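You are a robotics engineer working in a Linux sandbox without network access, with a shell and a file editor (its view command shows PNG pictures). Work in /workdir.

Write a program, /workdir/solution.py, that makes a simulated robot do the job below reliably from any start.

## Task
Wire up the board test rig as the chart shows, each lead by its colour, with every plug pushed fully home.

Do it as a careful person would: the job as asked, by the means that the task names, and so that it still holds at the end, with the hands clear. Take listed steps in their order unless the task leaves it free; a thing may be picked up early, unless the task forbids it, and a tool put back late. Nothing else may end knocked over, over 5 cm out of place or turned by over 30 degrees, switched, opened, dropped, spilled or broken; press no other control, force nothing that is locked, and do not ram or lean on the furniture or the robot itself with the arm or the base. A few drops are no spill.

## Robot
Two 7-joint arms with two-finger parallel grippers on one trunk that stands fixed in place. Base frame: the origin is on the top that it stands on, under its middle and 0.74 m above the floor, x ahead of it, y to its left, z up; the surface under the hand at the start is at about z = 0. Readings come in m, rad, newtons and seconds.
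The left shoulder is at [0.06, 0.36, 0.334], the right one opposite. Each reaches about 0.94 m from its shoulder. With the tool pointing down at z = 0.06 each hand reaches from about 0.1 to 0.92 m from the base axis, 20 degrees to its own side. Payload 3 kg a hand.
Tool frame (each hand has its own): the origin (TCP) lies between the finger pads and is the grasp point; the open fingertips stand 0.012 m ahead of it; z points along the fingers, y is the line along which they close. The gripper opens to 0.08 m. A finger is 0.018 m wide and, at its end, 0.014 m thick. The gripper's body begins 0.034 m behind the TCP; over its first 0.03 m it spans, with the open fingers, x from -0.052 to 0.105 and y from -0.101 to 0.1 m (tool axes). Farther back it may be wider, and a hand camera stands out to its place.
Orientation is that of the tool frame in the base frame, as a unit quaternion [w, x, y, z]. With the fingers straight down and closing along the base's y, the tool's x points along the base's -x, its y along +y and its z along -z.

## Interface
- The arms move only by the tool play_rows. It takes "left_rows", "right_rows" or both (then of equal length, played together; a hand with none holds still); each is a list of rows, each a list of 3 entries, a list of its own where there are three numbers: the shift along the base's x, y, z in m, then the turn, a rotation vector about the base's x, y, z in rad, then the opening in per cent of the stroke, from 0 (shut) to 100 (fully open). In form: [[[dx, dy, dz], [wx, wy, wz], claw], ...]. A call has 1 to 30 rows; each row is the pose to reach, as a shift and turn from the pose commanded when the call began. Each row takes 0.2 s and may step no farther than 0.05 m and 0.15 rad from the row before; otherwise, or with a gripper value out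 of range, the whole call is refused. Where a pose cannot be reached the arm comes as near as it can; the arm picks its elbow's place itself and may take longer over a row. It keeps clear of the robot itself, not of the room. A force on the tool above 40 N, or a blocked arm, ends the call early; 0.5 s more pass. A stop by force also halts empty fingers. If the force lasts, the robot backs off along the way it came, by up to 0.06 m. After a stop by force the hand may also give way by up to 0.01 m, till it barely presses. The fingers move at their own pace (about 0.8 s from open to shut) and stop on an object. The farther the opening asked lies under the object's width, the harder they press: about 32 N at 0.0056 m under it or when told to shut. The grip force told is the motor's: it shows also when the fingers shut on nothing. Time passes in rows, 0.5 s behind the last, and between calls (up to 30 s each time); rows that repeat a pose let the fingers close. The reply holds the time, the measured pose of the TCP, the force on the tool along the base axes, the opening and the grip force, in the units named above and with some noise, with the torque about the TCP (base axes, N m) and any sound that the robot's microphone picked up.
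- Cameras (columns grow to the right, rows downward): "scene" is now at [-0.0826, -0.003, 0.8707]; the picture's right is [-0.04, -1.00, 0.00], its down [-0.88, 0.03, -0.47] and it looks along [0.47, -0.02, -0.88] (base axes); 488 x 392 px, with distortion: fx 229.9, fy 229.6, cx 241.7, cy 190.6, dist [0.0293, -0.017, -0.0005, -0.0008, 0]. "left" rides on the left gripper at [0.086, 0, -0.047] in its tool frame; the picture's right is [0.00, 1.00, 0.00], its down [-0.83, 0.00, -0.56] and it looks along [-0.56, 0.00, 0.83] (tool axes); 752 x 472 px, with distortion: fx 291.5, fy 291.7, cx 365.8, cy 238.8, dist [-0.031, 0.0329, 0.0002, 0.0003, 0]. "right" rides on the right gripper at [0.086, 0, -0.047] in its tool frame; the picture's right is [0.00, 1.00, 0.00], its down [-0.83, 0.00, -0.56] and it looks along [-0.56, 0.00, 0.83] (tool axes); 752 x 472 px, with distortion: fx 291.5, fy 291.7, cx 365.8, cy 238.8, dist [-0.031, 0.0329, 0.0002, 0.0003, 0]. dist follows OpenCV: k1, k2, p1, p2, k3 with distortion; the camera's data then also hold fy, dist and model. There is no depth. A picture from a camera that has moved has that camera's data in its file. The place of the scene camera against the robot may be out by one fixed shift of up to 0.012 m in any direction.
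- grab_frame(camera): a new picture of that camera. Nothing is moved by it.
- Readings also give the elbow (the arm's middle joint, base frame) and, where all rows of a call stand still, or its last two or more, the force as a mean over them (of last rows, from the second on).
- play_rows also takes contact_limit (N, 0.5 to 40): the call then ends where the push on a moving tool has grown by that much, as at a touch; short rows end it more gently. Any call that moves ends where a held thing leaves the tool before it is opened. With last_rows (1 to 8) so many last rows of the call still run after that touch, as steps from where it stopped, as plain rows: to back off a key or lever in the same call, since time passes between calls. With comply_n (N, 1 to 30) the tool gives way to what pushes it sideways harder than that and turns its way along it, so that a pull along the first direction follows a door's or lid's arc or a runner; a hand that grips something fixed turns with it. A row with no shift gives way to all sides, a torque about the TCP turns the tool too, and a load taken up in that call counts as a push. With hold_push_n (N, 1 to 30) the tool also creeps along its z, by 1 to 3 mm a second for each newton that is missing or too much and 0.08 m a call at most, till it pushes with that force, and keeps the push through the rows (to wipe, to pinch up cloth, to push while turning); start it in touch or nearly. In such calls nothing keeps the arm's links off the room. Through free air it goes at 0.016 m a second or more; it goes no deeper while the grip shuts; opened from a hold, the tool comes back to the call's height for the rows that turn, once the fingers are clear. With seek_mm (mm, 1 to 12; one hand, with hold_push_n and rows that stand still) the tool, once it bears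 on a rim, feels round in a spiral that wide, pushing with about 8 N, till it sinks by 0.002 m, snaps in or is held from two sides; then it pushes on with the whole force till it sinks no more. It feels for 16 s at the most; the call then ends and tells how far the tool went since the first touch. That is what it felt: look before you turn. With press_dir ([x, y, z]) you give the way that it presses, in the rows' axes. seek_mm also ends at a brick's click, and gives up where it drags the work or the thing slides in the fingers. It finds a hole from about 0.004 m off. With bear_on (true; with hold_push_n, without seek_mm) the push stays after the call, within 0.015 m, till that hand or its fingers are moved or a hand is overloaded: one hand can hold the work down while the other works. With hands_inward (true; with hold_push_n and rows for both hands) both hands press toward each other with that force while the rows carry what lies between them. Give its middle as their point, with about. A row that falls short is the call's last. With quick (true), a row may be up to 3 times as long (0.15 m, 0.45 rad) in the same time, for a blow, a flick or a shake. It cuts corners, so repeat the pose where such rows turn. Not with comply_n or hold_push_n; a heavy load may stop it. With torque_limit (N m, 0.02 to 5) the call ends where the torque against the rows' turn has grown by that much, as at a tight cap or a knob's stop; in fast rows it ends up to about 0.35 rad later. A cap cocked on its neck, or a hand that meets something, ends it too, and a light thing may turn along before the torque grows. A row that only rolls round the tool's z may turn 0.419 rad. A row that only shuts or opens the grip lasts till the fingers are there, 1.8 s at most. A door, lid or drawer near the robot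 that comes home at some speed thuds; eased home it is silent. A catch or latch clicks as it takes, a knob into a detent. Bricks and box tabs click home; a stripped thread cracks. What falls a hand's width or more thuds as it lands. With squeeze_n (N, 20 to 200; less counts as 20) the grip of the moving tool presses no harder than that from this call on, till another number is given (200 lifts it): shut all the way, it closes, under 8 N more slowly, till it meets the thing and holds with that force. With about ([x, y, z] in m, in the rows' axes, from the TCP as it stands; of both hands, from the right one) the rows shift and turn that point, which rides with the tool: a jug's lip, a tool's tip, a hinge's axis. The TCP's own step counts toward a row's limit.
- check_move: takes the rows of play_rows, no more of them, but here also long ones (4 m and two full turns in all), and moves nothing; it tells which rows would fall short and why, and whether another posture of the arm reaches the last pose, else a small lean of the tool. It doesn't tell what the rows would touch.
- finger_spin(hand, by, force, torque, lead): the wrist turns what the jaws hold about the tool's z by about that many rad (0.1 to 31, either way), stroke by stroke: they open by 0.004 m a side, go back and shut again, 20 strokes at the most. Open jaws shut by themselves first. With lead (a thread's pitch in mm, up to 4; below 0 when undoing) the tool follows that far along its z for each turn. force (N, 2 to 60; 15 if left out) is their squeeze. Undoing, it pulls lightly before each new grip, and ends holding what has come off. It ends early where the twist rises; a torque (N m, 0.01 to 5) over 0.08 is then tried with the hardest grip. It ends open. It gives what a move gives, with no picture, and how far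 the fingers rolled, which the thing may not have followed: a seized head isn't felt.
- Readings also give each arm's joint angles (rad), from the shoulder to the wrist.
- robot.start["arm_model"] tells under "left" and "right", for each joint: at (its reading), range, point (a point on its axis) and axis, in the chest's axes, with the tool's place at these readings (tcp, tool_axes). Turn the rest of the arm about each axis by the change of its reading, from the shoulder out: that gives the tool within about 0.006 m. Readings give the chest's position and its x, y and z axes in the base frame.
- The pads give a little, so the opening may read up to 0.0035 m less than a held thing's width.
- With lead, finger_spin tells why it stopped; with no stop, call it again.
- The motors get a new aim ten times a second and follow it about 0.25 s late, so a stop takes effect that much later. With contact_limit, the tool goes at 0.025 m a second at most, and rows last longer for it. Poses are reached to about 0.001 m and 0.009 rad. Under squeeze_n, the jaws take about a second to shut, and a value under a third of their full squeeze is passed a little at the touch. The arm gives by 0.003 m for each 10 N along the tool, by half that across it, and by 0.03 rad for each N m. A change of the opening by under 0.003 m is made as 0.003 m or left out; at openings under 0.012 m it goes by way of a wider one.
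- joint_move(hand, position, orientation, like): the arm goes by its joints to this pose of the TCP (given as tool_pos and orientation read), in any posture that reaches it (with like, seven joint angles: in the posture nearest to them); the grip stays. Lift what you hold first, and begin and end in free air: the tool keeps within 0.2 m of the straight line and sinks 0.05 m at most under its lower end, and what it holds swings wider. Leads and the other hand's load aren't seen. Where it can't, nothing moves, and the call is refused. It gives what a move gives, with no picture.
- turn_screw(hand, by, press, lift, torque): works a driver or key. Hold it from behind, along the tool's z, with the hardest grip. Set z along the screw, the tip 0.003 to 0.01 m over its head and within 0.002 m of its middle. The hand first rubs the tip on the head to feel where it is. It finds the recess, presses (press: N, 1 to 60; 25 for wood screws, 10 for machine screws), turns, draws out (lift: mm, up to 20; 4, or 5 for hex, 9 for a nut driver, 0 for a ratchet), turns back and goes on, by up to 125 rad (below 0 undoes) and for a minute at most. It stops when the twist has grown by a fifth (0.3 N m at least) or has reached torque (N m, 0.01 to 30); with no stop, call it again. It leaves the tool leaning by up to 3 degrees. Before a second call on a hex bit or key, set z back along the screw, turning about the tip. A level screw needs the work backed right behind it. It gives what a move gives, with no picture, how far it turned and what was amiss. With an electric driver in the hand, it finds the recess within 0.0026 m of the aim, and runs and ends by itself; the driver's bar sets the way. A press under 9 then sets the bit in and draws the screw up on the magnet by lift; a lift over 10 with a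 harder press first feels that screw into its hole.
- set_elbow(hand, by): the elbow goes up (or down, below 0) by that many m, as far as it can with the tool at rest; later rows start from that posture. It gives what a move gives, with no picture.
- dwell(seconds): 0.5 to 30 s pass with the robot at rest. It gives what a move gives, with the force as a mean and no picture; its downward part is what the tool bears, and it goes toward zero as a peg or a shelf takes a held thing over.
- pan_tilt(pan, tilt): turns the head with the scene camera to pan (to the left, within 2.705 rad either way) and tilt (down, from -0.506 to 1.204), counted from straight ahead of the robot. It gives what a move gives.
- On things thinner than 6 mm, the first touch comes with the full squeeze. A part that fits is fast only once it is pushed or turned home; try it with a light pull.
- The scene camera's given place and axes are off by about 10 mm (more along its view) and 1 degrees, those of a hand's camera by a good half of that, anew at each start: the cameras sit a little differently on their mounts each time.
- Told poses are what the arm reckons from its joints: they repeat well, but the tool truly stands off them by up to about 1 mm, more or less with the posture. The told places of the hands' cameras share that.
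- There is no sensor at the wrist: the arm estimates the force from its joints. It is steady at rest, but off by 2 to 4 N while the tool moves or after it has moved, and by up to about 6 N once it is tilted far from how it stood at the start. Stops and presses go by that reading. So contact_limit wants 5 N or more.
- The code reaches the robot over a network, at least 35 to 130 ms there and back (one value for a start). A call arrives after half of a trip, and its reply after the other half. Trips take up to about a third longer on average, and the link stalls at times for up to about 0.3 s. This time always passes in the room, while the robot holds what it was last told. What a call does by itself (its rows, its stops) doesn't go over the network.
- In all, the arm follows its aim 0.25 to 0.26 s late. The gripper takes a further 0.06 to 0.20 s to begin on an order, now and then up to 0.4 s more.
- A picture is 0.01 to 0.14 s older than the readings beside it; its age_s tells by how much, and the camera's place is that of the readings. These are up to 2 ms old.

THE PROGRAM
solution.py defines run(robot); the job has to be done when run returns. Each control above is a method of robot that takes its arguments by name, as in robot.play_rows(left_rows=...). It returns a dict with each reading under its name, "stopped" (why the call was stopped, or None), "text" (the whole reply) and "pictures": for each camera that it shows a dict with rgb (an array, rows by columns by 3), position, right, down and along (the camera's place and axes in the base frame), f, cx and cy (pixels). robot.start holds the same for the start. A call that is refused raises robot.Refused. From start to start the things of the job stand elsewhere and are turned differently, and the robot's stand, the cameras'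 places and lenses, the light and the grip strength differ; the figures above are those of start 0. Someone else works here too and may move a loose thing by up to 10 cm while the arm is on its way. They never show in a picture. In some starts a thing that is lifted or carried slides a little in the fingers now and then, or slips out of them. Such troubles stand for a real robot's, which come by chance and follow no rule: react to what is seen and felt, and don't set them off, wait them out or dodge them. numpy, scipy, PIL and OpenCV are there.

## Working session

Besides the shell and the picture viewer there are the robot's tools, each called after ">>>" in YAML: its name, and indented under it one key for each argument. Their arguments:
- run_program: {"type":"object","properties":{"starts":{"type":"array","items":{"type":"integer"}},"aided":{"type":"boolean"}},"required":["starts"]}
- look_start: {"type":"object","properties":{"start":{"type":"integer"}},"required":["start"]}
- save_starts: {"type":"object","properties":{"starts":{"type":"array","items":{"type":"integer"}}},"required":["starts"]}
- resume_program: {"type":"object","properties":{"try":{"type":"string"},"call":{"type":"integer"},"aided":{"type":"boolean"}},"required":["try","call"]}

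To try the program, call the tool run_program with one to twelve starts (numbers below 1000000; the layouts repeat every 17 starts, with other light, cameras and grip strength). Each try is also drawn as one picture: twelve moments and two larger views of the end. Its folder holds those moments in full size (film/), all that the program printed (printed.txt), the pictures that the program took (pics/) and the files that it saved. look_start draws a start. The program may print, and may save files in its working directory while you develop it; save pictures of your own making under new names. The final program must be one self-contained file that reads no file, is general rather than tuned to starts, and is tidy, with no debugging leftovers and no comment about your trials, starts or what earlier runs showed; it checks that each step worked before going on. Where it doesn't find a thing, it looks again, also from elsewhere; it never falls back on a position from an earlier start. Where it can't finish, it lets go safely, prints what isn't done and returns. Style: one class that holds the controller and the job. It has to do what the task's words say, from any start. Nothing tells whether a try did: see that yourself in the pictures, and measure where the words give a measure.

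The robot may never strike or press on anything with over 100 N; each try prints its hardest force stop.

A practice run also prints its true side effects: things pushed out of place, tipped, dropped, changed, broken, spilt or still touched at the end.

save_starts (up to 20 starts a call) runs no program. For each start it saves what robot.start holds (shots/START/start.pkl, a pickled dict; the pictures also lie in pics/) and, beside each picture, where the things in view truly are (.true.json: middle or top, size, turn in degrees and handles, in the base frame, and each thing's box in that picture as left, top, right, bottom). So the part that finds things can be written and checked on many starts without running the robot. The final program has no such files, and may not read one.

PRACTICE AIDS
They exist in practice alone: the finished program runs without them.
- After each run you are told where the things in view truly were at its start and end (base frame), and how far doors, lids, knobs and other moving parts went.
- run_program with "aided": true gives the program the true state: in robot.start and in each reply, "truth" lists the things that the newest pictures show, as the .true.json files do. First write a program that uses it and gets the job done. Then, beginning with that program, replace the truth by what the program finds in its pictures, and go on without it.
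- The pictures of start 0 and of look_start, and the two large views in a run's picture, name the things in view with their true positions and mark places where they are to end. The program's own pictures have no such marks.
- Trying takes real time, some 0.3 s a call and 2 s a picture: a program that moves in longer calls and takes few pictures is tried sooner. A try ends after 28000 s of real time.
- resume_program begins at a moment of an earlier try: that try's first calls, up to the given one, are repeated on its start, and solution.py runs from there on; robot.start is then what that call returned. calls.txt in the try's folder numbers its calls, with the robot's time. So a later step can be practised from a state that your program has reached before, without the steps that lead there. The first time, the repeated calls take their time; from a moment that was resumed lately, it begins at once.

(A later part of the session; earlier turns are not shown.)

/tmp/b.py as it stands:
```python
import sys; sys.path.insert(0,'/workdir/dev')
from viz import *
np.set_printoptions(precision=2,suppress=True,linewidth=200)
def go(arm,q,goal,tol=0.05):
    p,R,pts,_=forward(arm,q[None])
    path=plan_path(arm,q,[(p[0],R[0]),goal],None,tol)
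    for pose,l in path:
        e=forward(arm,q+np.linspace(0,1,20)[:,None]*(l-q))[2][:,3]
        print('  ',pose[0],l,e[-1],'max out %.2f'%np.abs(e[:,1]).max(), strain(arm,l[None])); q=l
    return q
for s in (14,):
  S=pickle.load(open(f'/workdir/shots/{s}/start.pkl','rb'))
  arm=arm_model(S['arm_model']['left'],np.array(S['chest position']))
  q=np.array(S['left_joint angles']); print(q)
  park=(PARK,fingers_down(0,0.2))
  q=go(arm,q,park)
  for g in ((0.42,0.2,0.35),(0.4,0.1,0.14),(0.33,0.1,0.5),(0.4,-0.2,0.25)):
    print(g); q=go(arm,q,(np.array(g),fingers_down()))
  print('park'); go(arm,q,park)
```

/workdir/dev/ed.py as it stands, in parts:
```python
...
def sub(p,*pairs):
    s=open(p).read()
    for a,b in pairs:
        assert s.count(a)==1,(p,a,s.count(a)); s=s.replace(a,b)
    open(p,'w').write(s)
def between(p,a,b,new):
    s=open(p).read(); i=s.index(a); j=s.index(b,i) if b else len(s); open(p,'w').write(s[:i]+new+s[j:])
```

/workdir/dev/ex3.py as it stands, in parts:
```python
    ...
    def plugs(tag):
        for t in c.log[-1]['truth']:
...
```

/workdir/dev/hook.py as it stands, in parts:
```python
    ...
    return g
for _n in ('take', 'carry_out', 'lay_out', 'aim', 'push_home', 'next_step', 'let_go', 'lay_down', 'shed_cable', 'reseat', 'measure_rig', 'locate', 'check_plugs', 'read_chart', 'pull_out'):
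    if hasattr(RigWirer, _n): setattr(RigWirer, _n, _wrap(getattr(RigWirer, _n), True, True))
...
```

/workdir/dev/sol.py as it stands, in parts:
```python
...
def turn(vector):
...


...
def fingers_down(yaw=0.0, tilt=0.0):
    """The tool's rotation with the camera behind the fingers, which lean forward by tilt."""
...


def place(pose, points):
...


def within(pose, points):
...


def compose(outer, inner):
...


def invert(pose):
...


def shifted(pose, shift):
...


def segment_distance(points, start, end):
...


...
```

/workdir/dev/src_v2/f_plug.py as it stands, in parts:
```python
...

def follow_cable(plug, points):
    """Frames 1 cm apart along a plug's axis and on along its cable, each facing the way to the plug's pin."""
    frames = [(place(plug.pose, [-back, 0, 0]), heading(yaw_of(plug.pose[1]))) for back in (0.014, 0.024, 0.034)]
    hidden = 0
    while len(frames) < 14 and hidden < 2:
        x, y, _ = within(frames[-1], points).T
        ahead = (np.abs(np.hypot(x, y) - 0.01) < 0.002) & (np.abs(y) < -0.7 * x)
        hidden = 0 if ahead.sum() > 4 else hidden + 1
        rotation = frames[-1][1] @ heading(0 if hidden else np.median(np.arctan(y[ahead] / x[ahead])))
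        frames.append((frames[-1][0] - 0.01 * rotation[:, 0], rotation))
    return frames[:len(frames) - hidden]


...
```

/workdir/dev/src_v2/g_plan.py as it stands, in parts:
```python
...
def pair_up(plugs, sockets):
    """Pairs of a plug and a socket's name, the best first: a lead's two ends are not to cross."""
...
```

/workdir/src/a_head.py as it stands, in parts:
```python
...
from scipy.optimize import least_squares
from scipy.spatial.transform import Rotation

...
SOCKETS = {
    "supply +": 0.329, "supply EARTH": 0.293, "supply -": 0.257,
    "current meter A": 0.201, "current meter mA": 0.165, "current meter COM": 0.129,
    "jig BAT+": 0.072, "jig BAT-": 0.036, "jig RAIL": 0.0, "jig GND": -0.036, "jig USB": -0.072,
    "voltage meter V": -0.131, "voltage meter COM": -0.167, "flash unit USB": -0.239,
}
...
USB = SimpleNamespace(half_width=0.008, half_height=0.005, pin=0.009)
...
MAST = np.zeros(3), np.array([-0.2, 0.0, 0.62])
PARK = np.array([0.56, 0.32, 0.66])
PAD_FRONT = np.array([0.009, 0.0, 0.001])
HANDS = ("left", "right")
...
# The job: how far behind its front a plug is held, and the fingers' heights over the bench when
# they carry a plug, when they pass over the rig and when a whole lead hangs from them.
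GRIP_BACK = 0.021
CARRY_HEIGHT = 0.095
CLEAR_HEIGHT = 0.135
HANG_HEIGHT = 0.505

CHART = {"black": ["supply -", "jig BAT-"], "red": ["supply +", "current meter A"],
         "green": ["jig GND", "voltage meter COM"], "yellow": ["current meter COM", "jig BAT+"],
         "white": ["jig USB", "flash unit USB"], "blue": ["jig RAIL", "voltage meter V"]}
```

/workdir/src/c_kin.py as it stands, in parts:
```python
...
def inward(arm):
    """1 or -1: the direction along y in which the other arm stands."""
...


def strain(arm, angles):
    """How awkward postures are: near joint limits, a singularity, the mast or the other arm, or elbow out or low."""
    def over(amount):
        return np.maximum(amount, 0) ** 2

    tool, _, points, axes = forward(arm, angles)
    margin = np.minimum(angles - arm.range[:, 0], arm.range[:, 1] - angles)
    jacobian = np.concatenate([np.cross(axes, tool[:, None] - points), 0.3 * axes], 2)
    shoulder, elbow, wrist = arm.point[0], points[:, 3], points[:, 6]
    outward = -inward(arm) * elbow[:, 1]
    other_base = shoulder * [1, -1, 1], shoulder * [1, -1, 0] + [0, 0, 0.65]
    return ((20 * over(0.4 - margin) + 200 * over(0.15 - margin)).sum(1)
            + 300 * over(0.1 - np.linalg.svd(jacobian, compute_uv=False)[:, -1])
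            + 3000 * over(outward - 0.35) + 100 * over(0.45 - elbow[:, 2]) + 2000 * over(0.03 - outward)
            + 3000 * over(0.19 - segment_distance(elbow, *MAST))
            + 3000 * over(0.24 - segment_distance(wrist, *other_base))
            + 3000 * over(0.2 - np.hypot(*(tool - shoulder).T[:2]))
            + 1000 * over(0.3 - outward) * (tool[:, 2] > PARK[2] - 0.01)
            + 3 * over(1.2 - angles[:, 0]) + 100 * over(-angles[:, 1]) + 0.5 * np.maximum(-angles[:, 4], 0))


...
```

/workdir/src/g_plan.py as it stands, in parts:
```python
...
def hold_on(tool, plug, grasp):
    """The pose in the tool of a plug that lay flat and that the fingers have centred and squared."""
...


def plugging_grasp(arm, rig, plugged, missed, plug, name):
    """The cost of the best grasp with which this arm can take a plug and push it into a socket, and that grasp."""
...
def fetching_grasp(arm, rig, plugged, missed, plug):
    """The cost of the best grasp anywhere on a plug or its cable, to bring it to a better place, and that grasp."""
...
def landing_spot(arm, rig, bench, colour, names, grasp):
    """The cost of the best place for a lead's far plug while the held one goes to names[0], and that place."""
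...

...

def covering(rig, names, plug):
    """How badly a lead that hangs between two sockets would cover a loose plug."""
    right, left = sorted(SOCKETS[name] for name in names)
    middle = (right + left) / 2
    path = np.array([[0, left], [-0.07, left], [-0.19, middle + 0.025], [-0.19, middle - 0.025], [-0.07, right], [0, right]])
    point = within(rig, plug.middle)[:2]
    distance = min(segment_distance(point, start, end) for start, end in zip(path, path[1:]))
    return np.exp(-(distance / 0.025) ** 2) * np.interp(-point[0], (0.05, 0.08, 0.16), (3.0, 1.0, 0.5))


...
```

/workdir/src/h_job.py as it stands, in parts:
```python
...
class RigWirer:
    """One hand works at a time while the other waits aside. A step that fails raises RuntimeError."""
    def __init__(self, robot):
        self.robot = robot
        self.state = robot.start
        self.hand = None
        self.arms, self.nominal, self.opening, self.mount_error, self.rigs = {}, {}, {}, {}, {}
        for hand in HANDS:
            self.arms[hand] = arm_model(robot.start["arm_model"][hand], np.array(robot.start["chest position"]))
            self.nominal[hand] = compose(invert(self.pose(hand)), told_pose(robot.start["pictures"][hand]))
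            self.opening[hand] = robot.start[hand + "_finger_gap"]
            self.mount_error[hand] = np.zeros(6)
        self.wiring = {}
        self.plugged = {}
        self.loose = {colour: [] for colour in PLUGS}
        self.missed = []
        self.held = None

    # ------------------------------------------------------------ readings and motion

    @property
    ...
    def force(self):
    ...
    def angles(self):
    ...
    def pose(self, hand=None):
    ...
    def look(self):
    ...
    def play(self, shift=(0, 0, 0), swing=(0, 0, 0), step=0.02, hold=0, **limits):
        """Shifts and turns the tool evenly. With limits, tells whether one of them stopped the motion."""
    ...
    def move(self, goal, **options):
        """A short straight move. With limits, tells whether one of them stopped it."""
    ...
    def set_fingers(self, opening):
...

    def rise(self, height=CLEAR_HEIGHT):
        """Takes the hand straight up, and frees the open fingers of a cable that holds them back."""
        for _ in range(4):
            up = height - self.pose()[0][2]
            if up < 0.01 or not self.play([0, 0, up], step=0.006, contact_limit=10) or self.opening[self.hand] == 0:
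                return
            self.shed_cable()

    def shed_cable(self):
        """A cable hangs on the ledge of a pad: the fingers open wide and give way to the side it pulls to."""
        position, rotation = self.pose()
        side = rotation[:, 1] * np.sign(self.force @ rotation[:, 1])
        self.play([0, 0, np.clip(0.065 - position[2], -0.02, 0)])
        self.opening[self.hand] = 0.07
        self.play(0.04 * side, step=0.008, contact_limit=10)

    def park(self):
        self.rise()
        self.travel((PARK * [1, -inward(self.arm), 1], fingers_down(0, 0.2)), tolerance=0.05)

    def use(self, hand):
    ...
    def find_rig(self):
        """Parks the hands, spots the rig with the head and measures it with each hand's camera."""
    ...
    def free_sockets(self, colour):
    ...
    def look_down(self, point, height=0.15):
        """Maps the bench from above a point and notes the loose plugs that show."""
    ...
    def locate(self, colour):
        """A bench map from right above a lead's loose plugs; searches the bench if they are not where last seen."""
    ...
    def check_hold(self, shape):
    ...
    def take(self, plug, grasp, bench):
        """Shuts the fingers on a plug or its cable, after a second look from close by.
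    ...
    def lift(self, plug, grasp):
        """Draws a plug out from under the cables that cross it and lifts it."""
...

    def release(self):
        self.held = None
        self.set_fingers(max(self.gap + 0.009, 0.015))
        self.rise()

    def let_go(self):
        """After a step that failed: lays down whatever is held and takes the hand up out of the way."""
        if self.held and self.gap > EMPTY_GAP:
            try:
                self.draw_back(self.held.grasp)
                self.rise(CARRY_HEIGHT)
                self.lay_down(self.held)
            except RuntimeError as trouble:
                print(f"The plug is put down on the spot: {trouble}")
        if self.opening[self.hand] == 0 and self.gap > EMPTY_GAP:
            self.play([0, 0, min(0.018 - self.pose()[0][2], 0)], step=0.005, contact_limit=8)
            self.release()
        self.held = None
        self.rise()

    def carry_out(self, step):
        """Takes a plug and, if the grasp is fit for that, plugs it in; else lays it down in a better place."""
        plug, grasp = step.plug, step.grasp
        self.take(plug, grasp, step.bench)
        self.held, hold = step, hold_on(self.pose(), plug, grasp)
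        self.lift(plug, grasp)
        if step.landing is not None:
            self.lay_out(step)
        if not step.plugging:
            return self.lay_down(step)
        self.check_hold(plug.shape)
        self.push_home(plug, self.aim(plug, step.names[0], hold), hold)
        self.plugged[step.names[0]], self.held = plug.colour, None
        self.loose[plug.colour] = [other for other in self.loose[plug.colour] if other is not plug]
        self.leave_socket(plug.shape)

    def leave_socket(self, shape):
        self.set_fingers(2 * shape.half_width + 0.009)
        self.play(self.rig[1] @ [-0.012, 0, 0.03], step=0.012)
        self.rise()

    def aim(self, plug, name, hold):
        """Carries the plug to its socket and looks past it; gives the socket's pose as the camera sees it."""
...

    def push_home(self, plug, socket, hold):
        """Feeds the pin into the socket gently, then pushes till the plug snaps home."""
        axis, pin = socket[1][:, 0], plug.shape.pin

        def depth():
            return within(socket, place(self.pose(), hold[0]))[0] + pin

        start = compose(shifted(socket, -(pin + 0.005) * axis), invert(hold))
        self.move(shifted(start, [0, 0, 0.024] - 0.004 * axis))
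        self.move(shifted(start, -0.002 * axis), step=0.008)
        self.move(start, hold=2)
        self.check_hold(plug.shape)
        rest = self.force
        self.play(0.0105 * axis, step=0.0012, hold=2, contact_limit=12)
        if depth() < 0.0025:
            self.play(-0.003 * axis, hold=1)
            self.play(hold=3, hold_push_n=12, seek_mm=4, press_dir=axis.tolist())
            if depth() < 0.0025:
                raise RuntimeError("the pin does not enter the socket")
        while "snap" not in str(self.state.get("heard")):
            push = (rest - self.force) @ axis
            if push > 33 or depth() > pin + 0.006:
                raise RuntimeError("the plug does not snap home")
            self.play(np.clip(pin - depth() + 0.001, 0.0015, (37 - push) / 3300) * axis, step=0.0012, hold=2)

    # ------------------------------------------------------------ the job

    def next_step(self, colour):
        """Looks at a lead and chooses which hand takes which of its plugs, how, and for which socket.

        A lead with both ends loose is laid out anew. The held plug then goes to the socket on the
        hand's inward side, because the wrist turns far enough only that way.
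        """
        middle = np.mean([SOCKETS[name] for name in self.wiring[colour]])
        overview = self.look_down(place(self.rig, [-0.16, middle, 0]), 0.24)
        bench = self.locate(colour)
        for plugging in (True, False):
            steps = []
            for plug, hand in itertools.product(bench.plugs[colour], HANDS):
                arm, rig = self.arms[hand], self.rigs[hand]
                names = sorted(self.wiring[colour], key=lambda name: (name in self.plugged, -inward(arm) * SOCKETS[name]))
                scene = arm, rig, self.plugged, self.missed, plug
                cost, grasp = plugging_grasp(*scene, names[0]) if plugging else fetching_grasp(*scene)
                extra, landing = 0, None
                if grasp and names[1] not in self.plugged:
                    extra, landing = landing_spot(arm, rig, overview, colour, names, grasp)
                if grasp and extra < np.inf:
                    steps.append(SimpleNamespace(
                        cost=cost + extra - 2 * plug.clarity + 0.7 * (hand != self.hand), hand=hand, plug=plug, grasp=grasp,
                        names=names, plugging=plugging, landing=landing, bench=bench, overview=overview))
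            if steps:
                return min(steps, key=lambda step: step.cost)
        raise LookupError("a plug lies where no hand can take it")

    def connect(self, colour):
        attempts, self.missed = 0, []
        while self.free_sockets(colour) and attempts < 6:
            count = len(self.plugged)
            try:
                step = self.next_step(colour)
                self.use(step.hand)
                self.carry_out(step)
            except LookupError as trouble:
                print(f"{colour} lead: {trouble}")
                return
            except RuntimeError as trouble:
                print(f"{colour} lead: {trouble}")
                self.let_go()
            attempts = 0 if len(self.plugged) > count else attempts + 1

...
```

```bash
cd /workdir; cat > /tmp/e.py <<'E'
import sys; sys.path.insert(0,'/workdir/dev')
from ed import *
sub('a_head.py',("PARK = np.array([0.56, 0.32, 0.66])","PARK = np.array([0.55, 0.33, 0.76])"),
 ("CLEAR_HEIGHT = 0.135\n","CLEAR_HEIGHT = 0.135\nFREE_HEIGHT = 0.25\n"),
 ("""# they carry a plug, when they pass over the rig and when a whole lead hangs from them.""",
  """# they carry a plug, when they pass over the rig, when no plugged lead can reach them any more and
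# when a whole lead hangs from them."""))
sub('c_kin.py',("points[:, 3], points[:, 6]\n","points[:, 3], points[:, 5]\n"),
 ("    other_base = shoulder * [1, -1, 1], shoulder * [1, -1, 0] + [0, 0, 0.65]\n",
  "    other = np.array([shoulder, shoulder + [0.03, 0, 0.33], PARK * [1, -inward(arm), 1] + [-0.08, 0, 0.16]]) * [1, -1, 1]\n"),
 ("            + 3000 * over(0.24 - segment_distance(wrist, *other_base))\n",
  "            + sum(3000 * over(0.22 - segment_distance(wrist, *link)) for link in zip(other, other[1:]))\n"),
 ("+ 3 * over(1.2 - angles[:, 0]) +","+ 3 * over(np.abs(angles[:, 0] - 1.6) - 0.4) +"))
between('g_plan.py','def covering(','def covering(','''def pair_up(rig, plugs, names):
    """Pairs of a plug and a socket's name, the best first: a lead's two ends are not to cross."""
    def across(plug, name):
        return SOCKETS[name] - within(rig, plug.middle)[1]

    pairs = list(itertools.product(plugs, names))
    if len(plugs) == len(names) == 2:
        right, left = zip(sorted(plugs, key=lambda plug: plug.middle[1]), sorted(names, key=SOCKETS.get))
        pairs = [pair for pair, outward in ((right, -1), (left, 1)) if outward * across(*pair) > -0.02] or [right, left]
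    return sorted(pairs, key=lambda pair: abs(across(*pair)))


''')
between('f_plug.py','def follow_cable(','def follow_cable(','''def crossing_leads(leads, colour):
    """The colours of the leads that touch or cross a lead on the bench map."""
    tree = cKDTree(leads[colour].points)
    return [other for other, lead in leads.items() if other != colour
            and np.isfinite(tree.query(lead.points, distance_upper_bound=0.0025)[0]).sum() > 5]


''')
sub('a_head.py',("from scipy.spatial.transform","from scipy.spatial import cKDTree\nfrom scipy.spatial.transform"))

between('h_job.py','    def rise(self','    def park(self','''    def rise(self, height=CLEAR_HEIGHT):
        """Takes the hand straight up, and frees the open fingers of a cable that holds them back."""
        for attempt in range(5):
            up = height - self.pose()[0][2]
            if up < 0.01 or not self.play([0, 0, up], step=0.006, contact_limit=10) or self.held:
                return
            self.shed_cable(1 + attempt // 2)
        raise RuntimeError("a cable holds the hand back")

    def shed_cable(self, reach):
        """A cable hangs on the ledge of a pad: the fingers open wide and give way to the side it pulls to."""
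        position, rotation = self.pose()
        side = rotation[:, 1] * np.sign(self.force @ rotation[:, 1])
        self.play([0, 0, np.clip(0.075 - position[2], -0.02 * reach, 0)])
        self.opening[self.hand] = 0.07
        self.play(0.04 * reach * side, step=0.008, contact_limit=10)

''')
between('h_job.py','    def release(self','    def let_go(self','''    def release(self):
        self.held = None
        self.set_fingers(max(self.gap + 0.009, 0.015))
        self.rise(FREE_HEIGHT)

''')
sub('h_job.py',("""        self.held = None
        self.rise()

    def carry_out""","""        self.held = None
        self.rise(FREE_HEIGHT)

    def carry_out"""),
("""step=0.012)
        self.rise()""","""step=0.012)
        self.rise(FREE_HEIGHT)"""))
between('h_job.py','    def push_home(self','    # ------------------------------------------------------------ the job','''    def depth(self, shape, socket, hold):
        return within(socket, place(self.pose(), hold[0]))[0] + shape.pin

    def enter(self, shape, socket, hold):
        """Feeds the pin into the socket gently; feels for the hole, also higher and lower, if it meets the rim."""
        axis = socket[1][:, 0]
        start = compose(shifted(socket, -(shape.pin + 0.005) * axis), invert(hold))
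        self.move(shifted(start, [0, 0, 0.024] - 0.004 * axis))
        self.move(shifted(start, -0.002 * axis), step=0.008)
        for up in (0.0, 0.005, -0.005):
            self.move(shifted(start, [0, 0, up]), hold=2)
            self.check_hold(shape)
            rest = self.force
            self.play(0.0105 * axis, step=0.0012, hold=2, contact_limit=12)
            if self.depth(shape, socket, hold) < 0.0025:
                self.play(-0.003 * axis, hold=1)
                self.play(hold=3, hold_push_n=12, seek_mm=4, press_dir=axis.tolist())
            if self.depth(shape, socket, hold) > 0.0025:
                return rest
            self.play(-0.005 * axis)
        raise RuntimeError("the pin does not enter the socket")

    def push_home(self, shape, socket, hold, rest):
        """Pushes till the plug snaps home. One that jams is pitched in the fingers, and is worked up and down."""
        axis, aimed = socket[1][:, 0], self.pose()[0]
        for up in (0.0, -0.002, 0.002, -0.004, 0.004):
            depth = min(self.depth(shape, socket, hold), 0.5 * shape.pin)
            start = compose(shifted(socket, (depth - shape.pin) * axis + [0, 0, up]), invert(hold))[0]
            if "snap" not in str(self.state.get("heard")) and np.linalg.norm(start - aimed) > 0.001:
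                self.play(start - aimed, step=0.004, hold=2)
                aimed = start
            while "snap" not in str(self.state.get("heard")):
                push, depth = (rest - self.force) @ axis, self.depth(shape, socket, hold)
                if push > 33 or depth > shape.pin + 0.006:
                    break
                shift = np.clip(shape.pin - depth + 0.001, 0.0015, (37 - push) / 3300) * axis
                stopped = self.play(shift, step=0.0012, hold=2, contact_limit=40)
                aimed = self.pose()[0] if stopped else aimed + shift
            else:
                return
        self.play(self.pose()[0] - aimed)
        raise RuntimeError("the plug does not snap home")

''')
sub('h_job.py',("""        self.push_home(plug, self.aim(plug, step.names[0], hold), hold)
""","""        socket = self.aim(plug, step.names[0], hold)
        self.push_home(plug.shape, socket, hold, self.enter(plug.shape, socket, hold))
"""))
between('h_job.py','    def next_step(self','    def connect(self','''    def next_step(self, colour):
        """Looks at a lead and chooses which hand takes which of its plugs, how, and for which socket.

        A loose lead that crosses another loose one is laid out anew. The held plug then goes to the
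        socket on the hand's inward side, because the wrist turns far enough only that way.
        """
        free = self.free_sockets(colour)
        middle = np.mean([SOCKETS[name] for name in self.wiring[colour]])
        overview = self.look_down(place(self.rig, [-0.16, middle, 0]), 0.24)
        tangled = len(free) == 2 and any(self.lift_wanted(colour, other) for other in crossing_leads(overview.leads, colour))
        bench = self.locate(colour)
        pairs = pair_up(self.rig, bench.plugs[colour], free)
        for plugging in (True, False):
            steps = []
            for hand in HANDS:
                arm, rig = self.arms[hand], self.rigs[hand]
                if tangled:
                    pairs = [(plug, max(free, key=lambda name: inward(arm) * SOCKETS[name])) for plug in bench.plugs[colour]]
                for rank, (plug, name) in enumerate(pairs):
                    names = sorted(self.wiring[colour], key=name.__ne__)
                    scene = arm, rig, self.plugged, self.missed, plug
                    cost, grasp = plugging_grasp(*scene, name) if plugging else fetching_grasp(*scene)
                    extra, landing = 1.5 * rank, None
                    if grasp and tangled:
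                        extra, landing = landing_spot(arm, rig, overview, colour, names, grasp)
                    if grasp and extra < np.inf:
                        steps.append(SimpleNamespace(
                            cost=cost + extra - 2 * plug.clarity + (hand != self.hand), hand=hand, plug=plug, grasp=grasp,
                            names=names, plugging=plugging, landing=landing, bench=bench, overview=overview))
            if steps:
                return min(steps, key=lambda step: step.cost)
        raise LookupError("a plug lies where no hand can take it")

    def lift_wanted(self, colour, other):
        return len(self.free_sockets(other)) == 2

''')
E
python3 /tmp/e.py; sed -i "s/'take', 'carry_out', 'lay_out', 'aim', 'push_home'/'take', 'carry_out', 'lay_out', 'aim', 'enter', 'push_home'/" dev/hook.py
cat > dev/ex6.py <<'E'

def _exp(self):
    self.wiring = CHART
    self.find_rig()
    for colour, name in (('red', 'current meter A'), ('white', 'flash unit USB')):
        step = self.next_step(colour); self.use(step.hand)
        plug, grasp = step.plug, step.grasp; name = step.names[0]
        self.take(plug, grasp, step.bench)
        self.held, hold = step, hold_on(self.pose(), plug, grasp)
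        self.lift(plug, grasp)
        socket = self.aim(plug, name, hold)
        last = 0
        for e in (0, 5, 0, 10, 0, 14, 0):
            pivot = np.array([-GRIP_BACK, 0, 0.003]); R = turn([0, np.radians(e), 0])
            h = compose(hold, (pivot - R @ pivot, R))
            t0 = _ST.clock
            try:
                self.push_home(plug.shape, socket, h, self.enter(plug.shape, socket, h)); res = 'ok'
            except RuntimeError as x: res = str(x)
            d = self.depth(plug.shape, socket, h)
            heard = []; F = []
            back = 0
            for k in range(14):
                self.play(-0.002 * socket[1][:, 0], hold=2, contact_limit=40); heard.append(self.state.get('heard')); F.append(round(self.force[0]))
                if self.depth(plug.shape, socket, h) < 0: break
            self.move(compose(shifted(socket, -(plug.shape.pin + 0.012) * socket[1][:, 0] + [0, 0, 0.02]), invert(h)))
            self.look()
            print(colour, e - last, res, 't%.0f' % (_ST.clock - t0), 'depth %.1f' % (d * 1000), F, set(heard), [(t['tilt'], t['centre']) for t in _ST.truth if t['name'] == colour + ' test plug' and t['centre'][2] > 0.03])
            last = e
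        self.let_go()
RigWirer.run = _exp
E
sh dev/mk.sh dev/ex6.py; python3 /tmp/b.py
```

```text
[ 0.36  0.03  0.09  2.03 -0.    1.08  0.45]
   [0.56 0.14 0.37] [ 1.25 -0.04 -0.82  2.01 -0.04  1.14  0.45] [0.13 0.34 0.65] max out 0.34 [0.18]
   [0.56 0.15 0.4 ] [ 2.06  0.41 -1.84  1.97  0.41  1.28  0.09] [0.08 0.23 0.63] max out 0.34 [0.12]
   [0.55 0.31 0.72] [ 1.17  0.67 -2.12  1.01  0.91  2.16 -0.37] [0.19 0.24 0.61] max out 0.24 [0.57]
   [0.55 0.33 0.76] [ 0.92  0.5  -1.81  0.7   0.85  2.22 -0.25] [0.21 0.3  0.62] max out 0.30 [2.11]
(0.42, 0.2, 0.35)
   [0.5  0.28 0.59] [ 1.7   0.96 -2.32  1.76  0.79  1.92 -0.49] [0.09 0.13 0.56] max out 0.30 [0.]
   [0.42 0.2  0.35] [ 2.36  0.96 -2.18  2.45  0.75  1.42 -0.22] [-0.06  0.15  0.55] max out 0.15 [0.4]
(0.4, 0.1, 0.14)
   [0.4  0.1  0.14] [ 2.24  0.68 -1.49  2.56  1.02  0.83 -0.05] [-0.    0.15  0.57] max out 0.15 [0.18]
(0.33, 0.1, 0.5)
   [0.34 0.1  0.46] [ 2.55  1.06 -2.33  2.22  0.7   1.76  0.04] [-0.11  0.17  0.54] max out 0.17 [1.32]
   [0.33 0.1  0.5 ] [ 2.52  1.06 -2.37  2.13  0.68  1.85  0.04] [-0.11  0.17  0.54] max out 0.17 [1.1]
(0.4, -0.2, 0.25)
   [ 0.4  -0.2   0.25] [ 2.02  0.95 -1.34  1.67  0.95  1.33  0.5 ] [0.02 0.08 0.5 ] max out 0.17 [0.]
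park
   [0.48 0.08 0.52] [ 1.96  1.06 -2.15  1.78  0.92  1.84 -0.1 ] [0.03 0.1  0.53] max out 0.10 [0.]
   [0.54 0.3  0.73] [ 1.14  0.7  -2.18  0.98  0.99  2.21 -0.37] [0.19 0.23 0.61] max out 0.23 [0.58]
   [0.55 0.33 0.76] [ 0.88  0.55 -1.9   0.69  0.96  2.25 -0.27] [0.21 0.3  0.62] max out 0.30 [2.13]
```

```bash
cd /workdir; cat > /tmp/e.py <<'E'
import sys; sys.path.insert(0,'/workdir/dev')
from ed import *
sub('a_head.py',("PARK = np.array([0.55, 0.33, 0.76])","PARK = np.array([0.60, 0.33, 0.78])"))
sub('h_job.py',("fingers_down(0, 0.2)), tolerance=0.05)","fingers_down(0, 0.7)), tolerance=0.05)"))
sub('c_kin.py',("[-0.08, 0, 0.16]","[-0.15, 0, 0.1]"))
E
python3 /tmp/e.py; sh dev/mk.sh dev/ex6.py; sed -i 's/fingers_down(0,0.2)/fingers_down(0,0.7)/' /tmp/b.py; python3 /tmp/b.py
```

```text
[ 0.36  0.03  0.09  2.03 -0.    1.08  0.45]
   [0.57 0.13 0.37] [ 1.36 -0.05 -0.92  2.03 -0.07  1.1   0.47] [0.13 0.34 0.65] max out 0.34 [0.35]
   [0.57 0.17 0.43] [ 2.08  0.54 -1.94  1.98  0.51  1.23 -0.01] [0.06 0.2  0.62] max out 0.34 [0.02]
   [0.6  0.33 0.78] [ 2.2   0.31 -2.4   1.38  0.32  1.29 -0.13] [0.08 0.3  0.65] max out 0.30 [0.31]
(0.42, 0.2, 0.35)
   [0.46 0.23 0.45] [ 2.18  1.03 -2.28  2.27  0.77  1.51 -0.34] [-0.03  0.12  0.54] max out 0.30 [0.1]
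   [0.42 0.2  0.35] [ 2.36  0.96 -2.18  2.45  0.75  1.42 -0.22] [-0.06  0.15  0.55] max out 0.15 [0.4]
(0.4, 0.1, 0.14)
   [0.4  0.1  0.14] [ 2.24  0.68 -1.49  2.56  1.02  0.83 -0.05] [-0.    0.15  0.57] max out 0.15 [0.18]
(0.33, 0.1, 0.5)
   [0.34 0.1  0.46] [ 2.55  1.06 -2.33  2.22  0.7   1.76  0.04] [-0.11  0.17  0.54] max out 0.17 [1.32]
   [0.33 0.1  0.5 ] [ 2.52  1.06 -2.37  2.13  0.68  1.85  0.04] [-0.11  0.17  0.54] max out 0.17 [1.1]
(0.4, -0.2, 0.25)
   [ 0.4  -0.2   0.25] [ 2.02  0.95 -1.34  1.67  0.95  1.33  0.5 ] [0.02 0.08 0.5 ] max out 0.17 [0.]
park
   [0.51 0.09 0.54] [ 2.08  1.05 -2.17  1.9   0.89  1.5  -0.1 ] [-0.    0.11  0.53] max out 0.11 [0.02]
   [0.6  0.33 0.78] [ 2.2   0.31 -2.4   1.38  0.32  1.29 -0.13] [0.08 0.3  0.65] max out 0.30 [0.31]
```

>>> run_program:
  starts: [8,14]
  aided: true

```text
start 8: the program ran to its end; ended at 878 s after 556 calls; force stops 0; side effects: none; picture: runs/013_start8/film.png
truly, at the start (base frame, m): black rig lead middle [0.278, 0.129, 0.003]; black test plug middle [0.387, 0.179, 0.006], turned -75.0 degrees; black test plug middle [0.398, 0.138, 0.006], turned -75.0 degrees; red rig lead middle [0.224, -0.027, 0.003]; red test plug middle [0.312, 0.055, 0.006], turned -57.0 degrees; red test plug middle [0.335, 0.019, 0.006], turned -57.0 degrees; green rig lead middle [0.303, -0.063, 0.003]; green test plug middle [0.418, -0.028, 0.006], turned -83.0 degrees; green test plug middle [0.423, -0.07, 0.006], turned -83.0 degrees; yellow rig lead middle [0.237, -0.124, 0.003]; yellow test plug middle [0.352, -0.09, 0.006], turned -84.0 degrees; yellow test plug middle [0.357, -0.132, 0.006], turned -84.0 degrees; white rig lead middle [0.274, -0.265, 0.002]; white test plug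 middle [0.391, -0.273, 0.005], turned -104.0 degrees; white test plug middle [0.381, -0.314, 0.005], turned -104.0 degrees; blue rig lead middle [0.35, -0.423, 0.003]
truly, at the end (base frame, m): black rig lead middle [0.278, 0.129, 0.003]; black test plug middle [0.387, 0.179, 0.006], turned -75.0 degrees; black test plug middle [0.398, 0.138, 0.006], turned -75.0 degrees; red rig lead middle [0.276, 0.166, 0.008]; red test plug middle [0.369, 0.242, 0.006], turned 20.0 degrees; red test plug middle [0.347, 0.022, 0.006], turned -152.0 degrees; green rig lead middle [0.303, -0.063, 0.003]; green test plug middle [0.418, -0.028, 0.006], turned -83.0 degrees; green test plug middle [0.423, -0.07, 0.006], turned -83.0 degrees; yellow rig lead middle [0.237, -0.124, 0.003]; yellow test plug middle [0.352, -0.09, 0.006], turned -84.0 degrees; yellow test plug middle [0.357, -0.132, 0.006], turned -84.0 degrees; white rig lead middle [0.273, -0.324, 0.003]; white test plug middle [0.391, -0.277, 0.005], turned -71.0 degrees; white test plug middle [0.383, -0.353, 0.007], turned -89.0 degrees; blue rig lead middle [0.35, -0.423, 0.003]
red 0 ok t25 depth 13.9 [-13, -8, -3, 2, 9, 12, 16, 10, 1, 0, 1] {None, 'pop'} [(90, [0.431, 0.212, 0.059])]
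red 5 ok t33 depth 15.1 [-15, -10, -6, -1, 5, 9, 13, 17, 17, 4, 2, 1] {None, 'pop'} [(90, [0.431, 0.211, 0.06])]
red -5 ok t34 depth 15.3 [-13, -8, -4, 2, 8, 13, 16, 17, 4, 1, 1, 0] {None, 'pop'} [(89, [0.431, 0.211, 0.059])]
red 10 the plug does not snap home t114 depth 20.4 [-4, 1, 1, 1, 1, 1, 1, 1, 1, 0, 0, 0, 0] {None} [(155, [0.425, 0.21, 0.062])]
red -10 the plug does not snap home t85 depth 20.3 [1, 0, 0, 0, 0, 1, 1, 1, 1, 1, 1] {None} [(156, [0.426, 0.21, 0.06])]
red 14 the plug does not snap home t69 depth 20.5 [1, 1, 1, 1, 2, 1, 1, 0, 1, 1, 1] {None} [(170, [0.425, 0.211, 0.061])]
red -14 the plug does not snap home t72 depth 20.5 [0, 0, 1, 1, 1, 1, 1, 1, 1, 1, 1] {None} [(156, [0.426, 0.211, 0.061])]
white 0 ok t21 depth 9.6 [-10, -3, 4, 11, 13, 13, 1, 0] {None, 'pop'} [(90, [0.434, -0.357, 0.059])]
white 5 ok t18 depth 8.7 [-3, 3, 10, 13, 13, 3, 1] {None, 'pop'} [(91, [0.433, -0.357, 0.061])]
white -5 ok t30 depth 9.2 [-4, 3, 10, 12, 11, 1, 1] {None, 'pop'} [(90, [0.433, -0.358, 0.059])]
white 10 ok t35 depth 10.7 [-10, -2, 5, 12, 12, 16, 1] {None, 'pop'} [(92, [0.433, -0.356, 0.059])]
white -10 ok t36 depth 11.3 [-4, 4, 10, 14, 15, 4, 2, 1] {None, 'pop'} [(89, [0.432, -0.358, 0.06])]
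white 14 the plug does not snap home t57 depth 15.1 [-3, 0, 1, 2, 2, 3, 2, 2, 2, 2] {None} [(133, [0.425, -0.357, 0.059])]
white -14 the plug does not snap home t70 depth 15.8 [0, 0, 1, 1, 1, 1, 1, 1, 0] {None} [(131, [0.423, -0.358, 0.058])]
plugged 0 t 878.4 calls 556

start 14: the program ran to its end; ended at 649 s after 415 calls; force stops 1, the hardest at 40 N; side effects: none; picture: runs/013_start14/film.png
truly, at the start (base frame, m): black rig lead middle [0.176, 0.088, 0.003]; black test plug middle [0.262, 0.172, 0.006], turned -57.0 degrees; black test plug middle [0.286, 0.137, 0.006], turned -56.0 degrees; red rig lead middle [0.265, 0.017, 0.004]; red test plug middle [0.37, 0.074, 0.006], turned -75.0 degrees; red test plug middle [0.385, 0.035, 0.006], turned -70.0 degrees; green rig lead middle [0.199, 0.016, 0.005]; green test plug middle [0.311, -0.027, 0.006], turned -121.0 degrees; green test plug middle [0.289, -0.062, 0.006], turned -126.0 degrees; yellow rig lead middle [0.248, -0.074, 0.003]; yellow test plug middle [0.362, -0.112, 0.006], turned -118.0 degrees; yellow test plug middle [0.343, -0.149, 0.006], turned -119.0 degrees; white rig lead middle [0.216, -0.19, 0.002]; white test plug middle [0.333, -0.203, 0.005], turned -106.0 degrees; white test plug middle [0.321, -0.243, 0.005], turned -106.0 degrees; blue rig lead middle [0.248, -0.311, 0.003]
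truly, at the end (base frame, m): black rig lead middle [0.176, 0.089, 0.003]; black test plug middle [0.262, 0.172, 0.006], turned -57.0 degrees; black test plug middle [0.286, 0.137, 0.006], turned -58.0 degrees; red rig lead middle [0.256, 0.09, 0.009]; red test plug middle [0.323, 0.209, 0.007], turned -102.0 degrees; green rig lead middle [0.198, 0.024, 0.003]; green test plug middle [0.315, 0.002, 0.006], turned -126.0 degrees; green test plug middle [0.289, -0.062, 0.006], turned -124.0 degrees; yellow rig lead middle [0.248, -0.074, 0.003]; yellow test plug middle [0.362, -0.112, 0.006], turned -118.0 degrees; yellow test plug middle [0.343, -0.149, 0.006], turned -119.0 degrees; white rig lead middle [0.209, -0.201, 0.002]; white test plug middle [0.32, -0.208, 0.005], turned -102.0 degrees; white test plug middle [0.322, -0.247, 0.005], turned -106.0 degrees; blue rig lead middle [0.248, -0.311, 0.003]; blue test plug middle [0.368, -0.315, 0.006], turned -102.0 degrees
red 0 ok t23 depth 14.1 [-8, -3, 2, 7, 10, 11, 4, 3, 1, 1] {None, 'pop'} [(90, [0.381, 0.21, 0.06])]
red 5 ok t28 depth 13.7 [-10, -5, 0, 5, 9, 11, 8, 4, 3, 1] {None, 'pop'} [(92, [0.382, 0.21, 0.061])]
red -5 ok t27 depth 12.9 [-7, -3, 1, 6, 9, 10, 4, 2, 0, 1] {None, 'pop'} [(89, [0.382, 0.211, 0.06])]
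red 10 ok t36 depth 14.1 [-10, -4, 0, 5, 9, 11, 11, 5, 2, 1, 1] {None, 'pop'} [(97, [0.382, 0.211, 0.06])]
red -10 ok t30 depth 13.7 [-7, -3, 2, 7, 10, 10, 5, 3, 1, 1] {None, 'pop'} [(89, [0.381, 0.211, 0.058])]
red 14 the plug does not snap home t88 depth 20.6 [-4, 0, 0, 1, 1, 0, 1, 1, 1, 1, 1, 1, 1] {None} [(159, [0.378, 0.21, 0.061])]
red -14 stopped in row 2 (right hand): the force on the tool passed its limit at 40 N (the readings are from after the stop); the commanded pose is now the measured one t40 depth 21.1 [0, 0, 1, 1, 1, 1, 1, 0, 2, 2, 0] {None} [(160, [0.377, 0.21, 0.059])]
white 0 ok t17 depth 8.2 [-5, 0, 5, 9, 11, 8, 1] {None, 'pop'} [(91, [0.384, -0.189, 0.059])]
white 5 ok t17 depth 8.7 [-4, 0, 5, 8, 12, 8, 1] {None, 'pop'} [(92, [0.385, -0.19, 0.06])]
white -5 ok t25 depth 8.5 [-6, -1, 4, 8, 10, 6, 1] {None, 'pop'} [(89, [0.384, -0.19, 0.06])]
white 10 ok t33 depth 9.3 [-9, -5, 0, 5, 9, 10, 9, 1] {None, 'pop'} [(95, [0.384, -0.19, 0.06])]
white -10 ok t29 depth 9.4 [-7, -2, 3, 8, 10, 7, 1] {None, 'pop'} [(88, [0.383, -0.19, 0.059])]
white 14 ok t33 depth 9.3 [-9, -4, 0, 5, 9, 13, 12, 2] {None, 'pop'} [(94, [0.383, -0.189, 0.059])]
white -14 ok t30 depth 9.7 [-5, -1, 3, 8, 10, 8, 2] {None, 'pop'} [(88, [0.382, -0.19, 0.059])]
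plugged 0 t 648.5 calls 415
```

```bash
cd /workdir; grep -B6 "^!! take" runs/012_start1/notes.txt | grep -v "^--" | cut -c1-175 | sed 's/  */ /g; s/play_ //; s/stopped in row.*/S/' | grep -v PIC | tail -62
```

```text
 #221 l t501 [ 0.4 0.1 -73.7] -> [ 369.2 -173.9 61.4] F [-0.8 0. -0.6] g20.8 q 
= fit [ 388.3 -181.8 7.8] e[ -0.2 0. -21. ] -> [ 384.5 -179.9 8.7] e[ 3.8 2.4 -21.7] 49/63
 #223 l t502 [ -4.2 1.7 -26.9] -> [ 364.8 -172.6 34.1] F [ 0.8 -0.1 -1.2] g20.8 q 
 #224 l t504 [ 0.2 0.4 -18.9] -> [ 365. -171.5 15.5] F [-0.5 2.1 0.6] g20.8 q 
 #225 l t505 [0. 0. 0.] -> [ 365. -171.5 15.6] F [-0.4 2.1 0.8] g12.8 q 
!! take RuntimeError('the plug is not between the fingers')
 #236 l t526 [ -0.8 -0.6 -74.1] -> [ 366.4 -173. 60.8] F [ 1.2 2.2 -0.8] g21.6 q 
= fit [ 387.4 -180.3 7.5] e[ 1.2 -0.5 -20.8] -> [ 385. -180.3 8.1] e[ 6. 2.1 -23.4] 45/63
 #238 l t527 [ -0.7 1. -26.3] -> [ 366.6 -172.6 34.9] F [ 1.3 1.4 -1.3] g21.6 q 
 #239 l t529 [ -0.9 0.6 -19.7] -> [ 365.5 -171.6 14.6] F [-0.6 3.5 -1.3] g21.6 q 
 #240 l t531 [0. 0. 0.] -> [ 365.4 -171.6 14.6] F [-0.6 3.5 -1. ] g12.8 q 
!! take RuntimeError('the plug is not between the fingers')
= sweep_start [ 0. 15. 0.]
 #398 l t876 [-0.8 16.3 -4.1] -> [416.3 -79.8 60.4] F [-1.3 1.4 -1.9] g0.0 q 
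 #399 l t878 [ -0.6 -0.3 -32. ] -> [415.5 -80.2 28. ] F [ 1.4 2. -1.3] g0.0 q 
 #400 l t879 [ 0.2 -14.9 0.4] -> [415.6 -95.1 28.4] F [-0.5 2.4 -3.1] g0.0 q 
 #401 l t880 [0. 0. 0.] -> [415.6 -95. 28.3] F [-0.9 2.1 -2.6] g34.0 q 
 #402 l t882 [ 0.1 -0.1 -10.2] -> [415.4 -95.2 24.1] F [-0.3 1.8 -2.3] g34.0 q STOP S
!! take RuntimeError('something lies under the hand')
 #486 joint l t1102 -> [ 372.3 -215.4 135.3] F [ 0. 2.7 -0.8] g15.6 q [ 1.2 0.6 -0.2 1.8 0.1 0.8 0.4] 
 #487 l t1103 [ 0.2 0.5 -73.1] -> [ 372.3 -214.2 61.8] F [ 1.9 2.6 -1.3] g31.6 q 
= fit [ 385.8 -219.1 6. ] e[ -0.4 -0.1 -17.5] -> [ 383.2 -217.6 6.7] e[ 1.1 1.5 -15.9] 53/65
 #489 l t1104 [ -2.5 0.5 -29.3] -> [ 369.7 -214.7 32.9] F [ 1. 3.1 -2.3] g31.6 q 
 #490 l t1106 [ 0.1 1. -16.7] -> [ 370.3 -214.3 20.9] F [ 0.2 2.5 -2.8] g31.6 q STOP S
!! take RuntimeError('something lies under the hand')
 #509 joint l t1144 -> [ 368.6 -187.4 134.7] F [ 1.4 3. -0.9] g31.6 q [ 1.9 0.8 -0.9 1.8 0.5 0.9 1.7] 
 #510 l t1146 [ -0.1 0.5 -73.6] -> [ 368.5 -186.1 61.8] F [-0.8 1.5 -1.1] g24.4 q 
= fit [ 382.2 -171. 5.3] e[-0.1 0.1 49.2] -> [ 376.2 -176.3 5.5] e[ 0.3 -0.6 48.9] 52/64
 #512 l t1147 [ -6.1 -6. -27.4] -> [ 362.4 -192.8 34.2] F [-1. 1.1 -0.8] g24.4 q 
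 #513 l t1148 [ -0. 0.7 -19.1] -> [ 362.6 -192.7 24.2] F [1.8 3.5 1.5] g24.4 q STOP S
!! take RuntimeError('something lies under the hand')
 #638 r t1429 [-7.2 -0. -1.3] -> [381.3 90.9 60.9] F [ 2.5 -0.2 0.8] g0.0 q 
 #639 r t1431 [ -0.1 0.3 -31.8] -> [381.2 91.4 29.3] F [ 1.2 -1.7 2. ] g0.0 q 
 #640 r t1432 [ 7.5 -0.2 -0.2] -> [388.4 91.7 28.9] F [ 1.4 -0.8 2.3] g0.0 q 
 #641 r t1434 [0. 0. 0.] -> [388.3 91.6 28.9] F [ 1.1 -0.9 2. ] g36.0 q 
 #642 r t1435 [ 0.4 -0.4 -13.1] -> [389.3 90.8 21.5] F [ 0.6 -2.4 2. ] g36.0 q STOP S
 #643 r t1437 [0. 0. 0.] -> [388.6 92.6 25.3] F [ 0.8 -2.1 7.9] g0.0 q 
!! take RuntimeError('the plug is not between the fingers')
= sweep_start [-5.3 5.3 0. ]
 #761 r t1675 [-2.5 6.6 -0.2] -> [375.7 -38. 61.2] F [0.3 0.9 1.3] g0.0 q 
 #762 r t1677 [ -0.6 -0.8 -32.1] -> [374.5 -38.7 29.2] F [ 2. -0.2 1.1] g0.0 q 
 #763 r t1678 [ 6. -5.3 -0.1] -> [380.2 -44.5 29.7] F [-0.7 0.8 1.8] g0.0 q 
 #764 r t1679 [0. 0. 0.] -> [380.2 -44.5 29.8] F [-0.4 0.6 1.1] g24.8 q 
 #765 r t1680 [ 0.3 0.5 -14. ] -> [380.8 -44.9 26.3] F [ 1.1 -0.2 5.5] g25.2 q STOP S
!! take RuntimeError('something lies under the hand')
 #877 joint r t1880 -> [418.4 -21.2 138.4] F [0.2 2.2 0.5] g20.0 q [ 2.1 0.7 -1.3 2.4 1.1 0.8 -0.1] 
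 #878 joint r t1881 -> [409.8 -24.2 135.4] F [ 0. -1.6 0.2] g20.0 q [ 2.2 0.7 -1.3 2.5 1.1 0.6 -0.2] 
 #879 r t1882 [ -0.6 0.1 -75.6] -> [408.1 -24.5 59. ] F [ 1.6 -0.2 1.5] g16.0 q 
 #880 r t1883 [ 1.1 0.4 -25. ] -> [409.7 -23.6 34.5] F [1.1 1.5 1.2] g16.0 q 
 #881 r t1885 [ -0.5 -0.5 -20.7] -> [408.9 -23.7 13.8] F [ 1.2 -0.7 1.4] g16.0 q 
 #882 r t1887 [0. 0. 0.] -> [408.9 -23.7 13.7] F [ 1.1 -0.5 2.1] g0.0 q 
!! take RuntimeError('the cable is not between the fingers')
```

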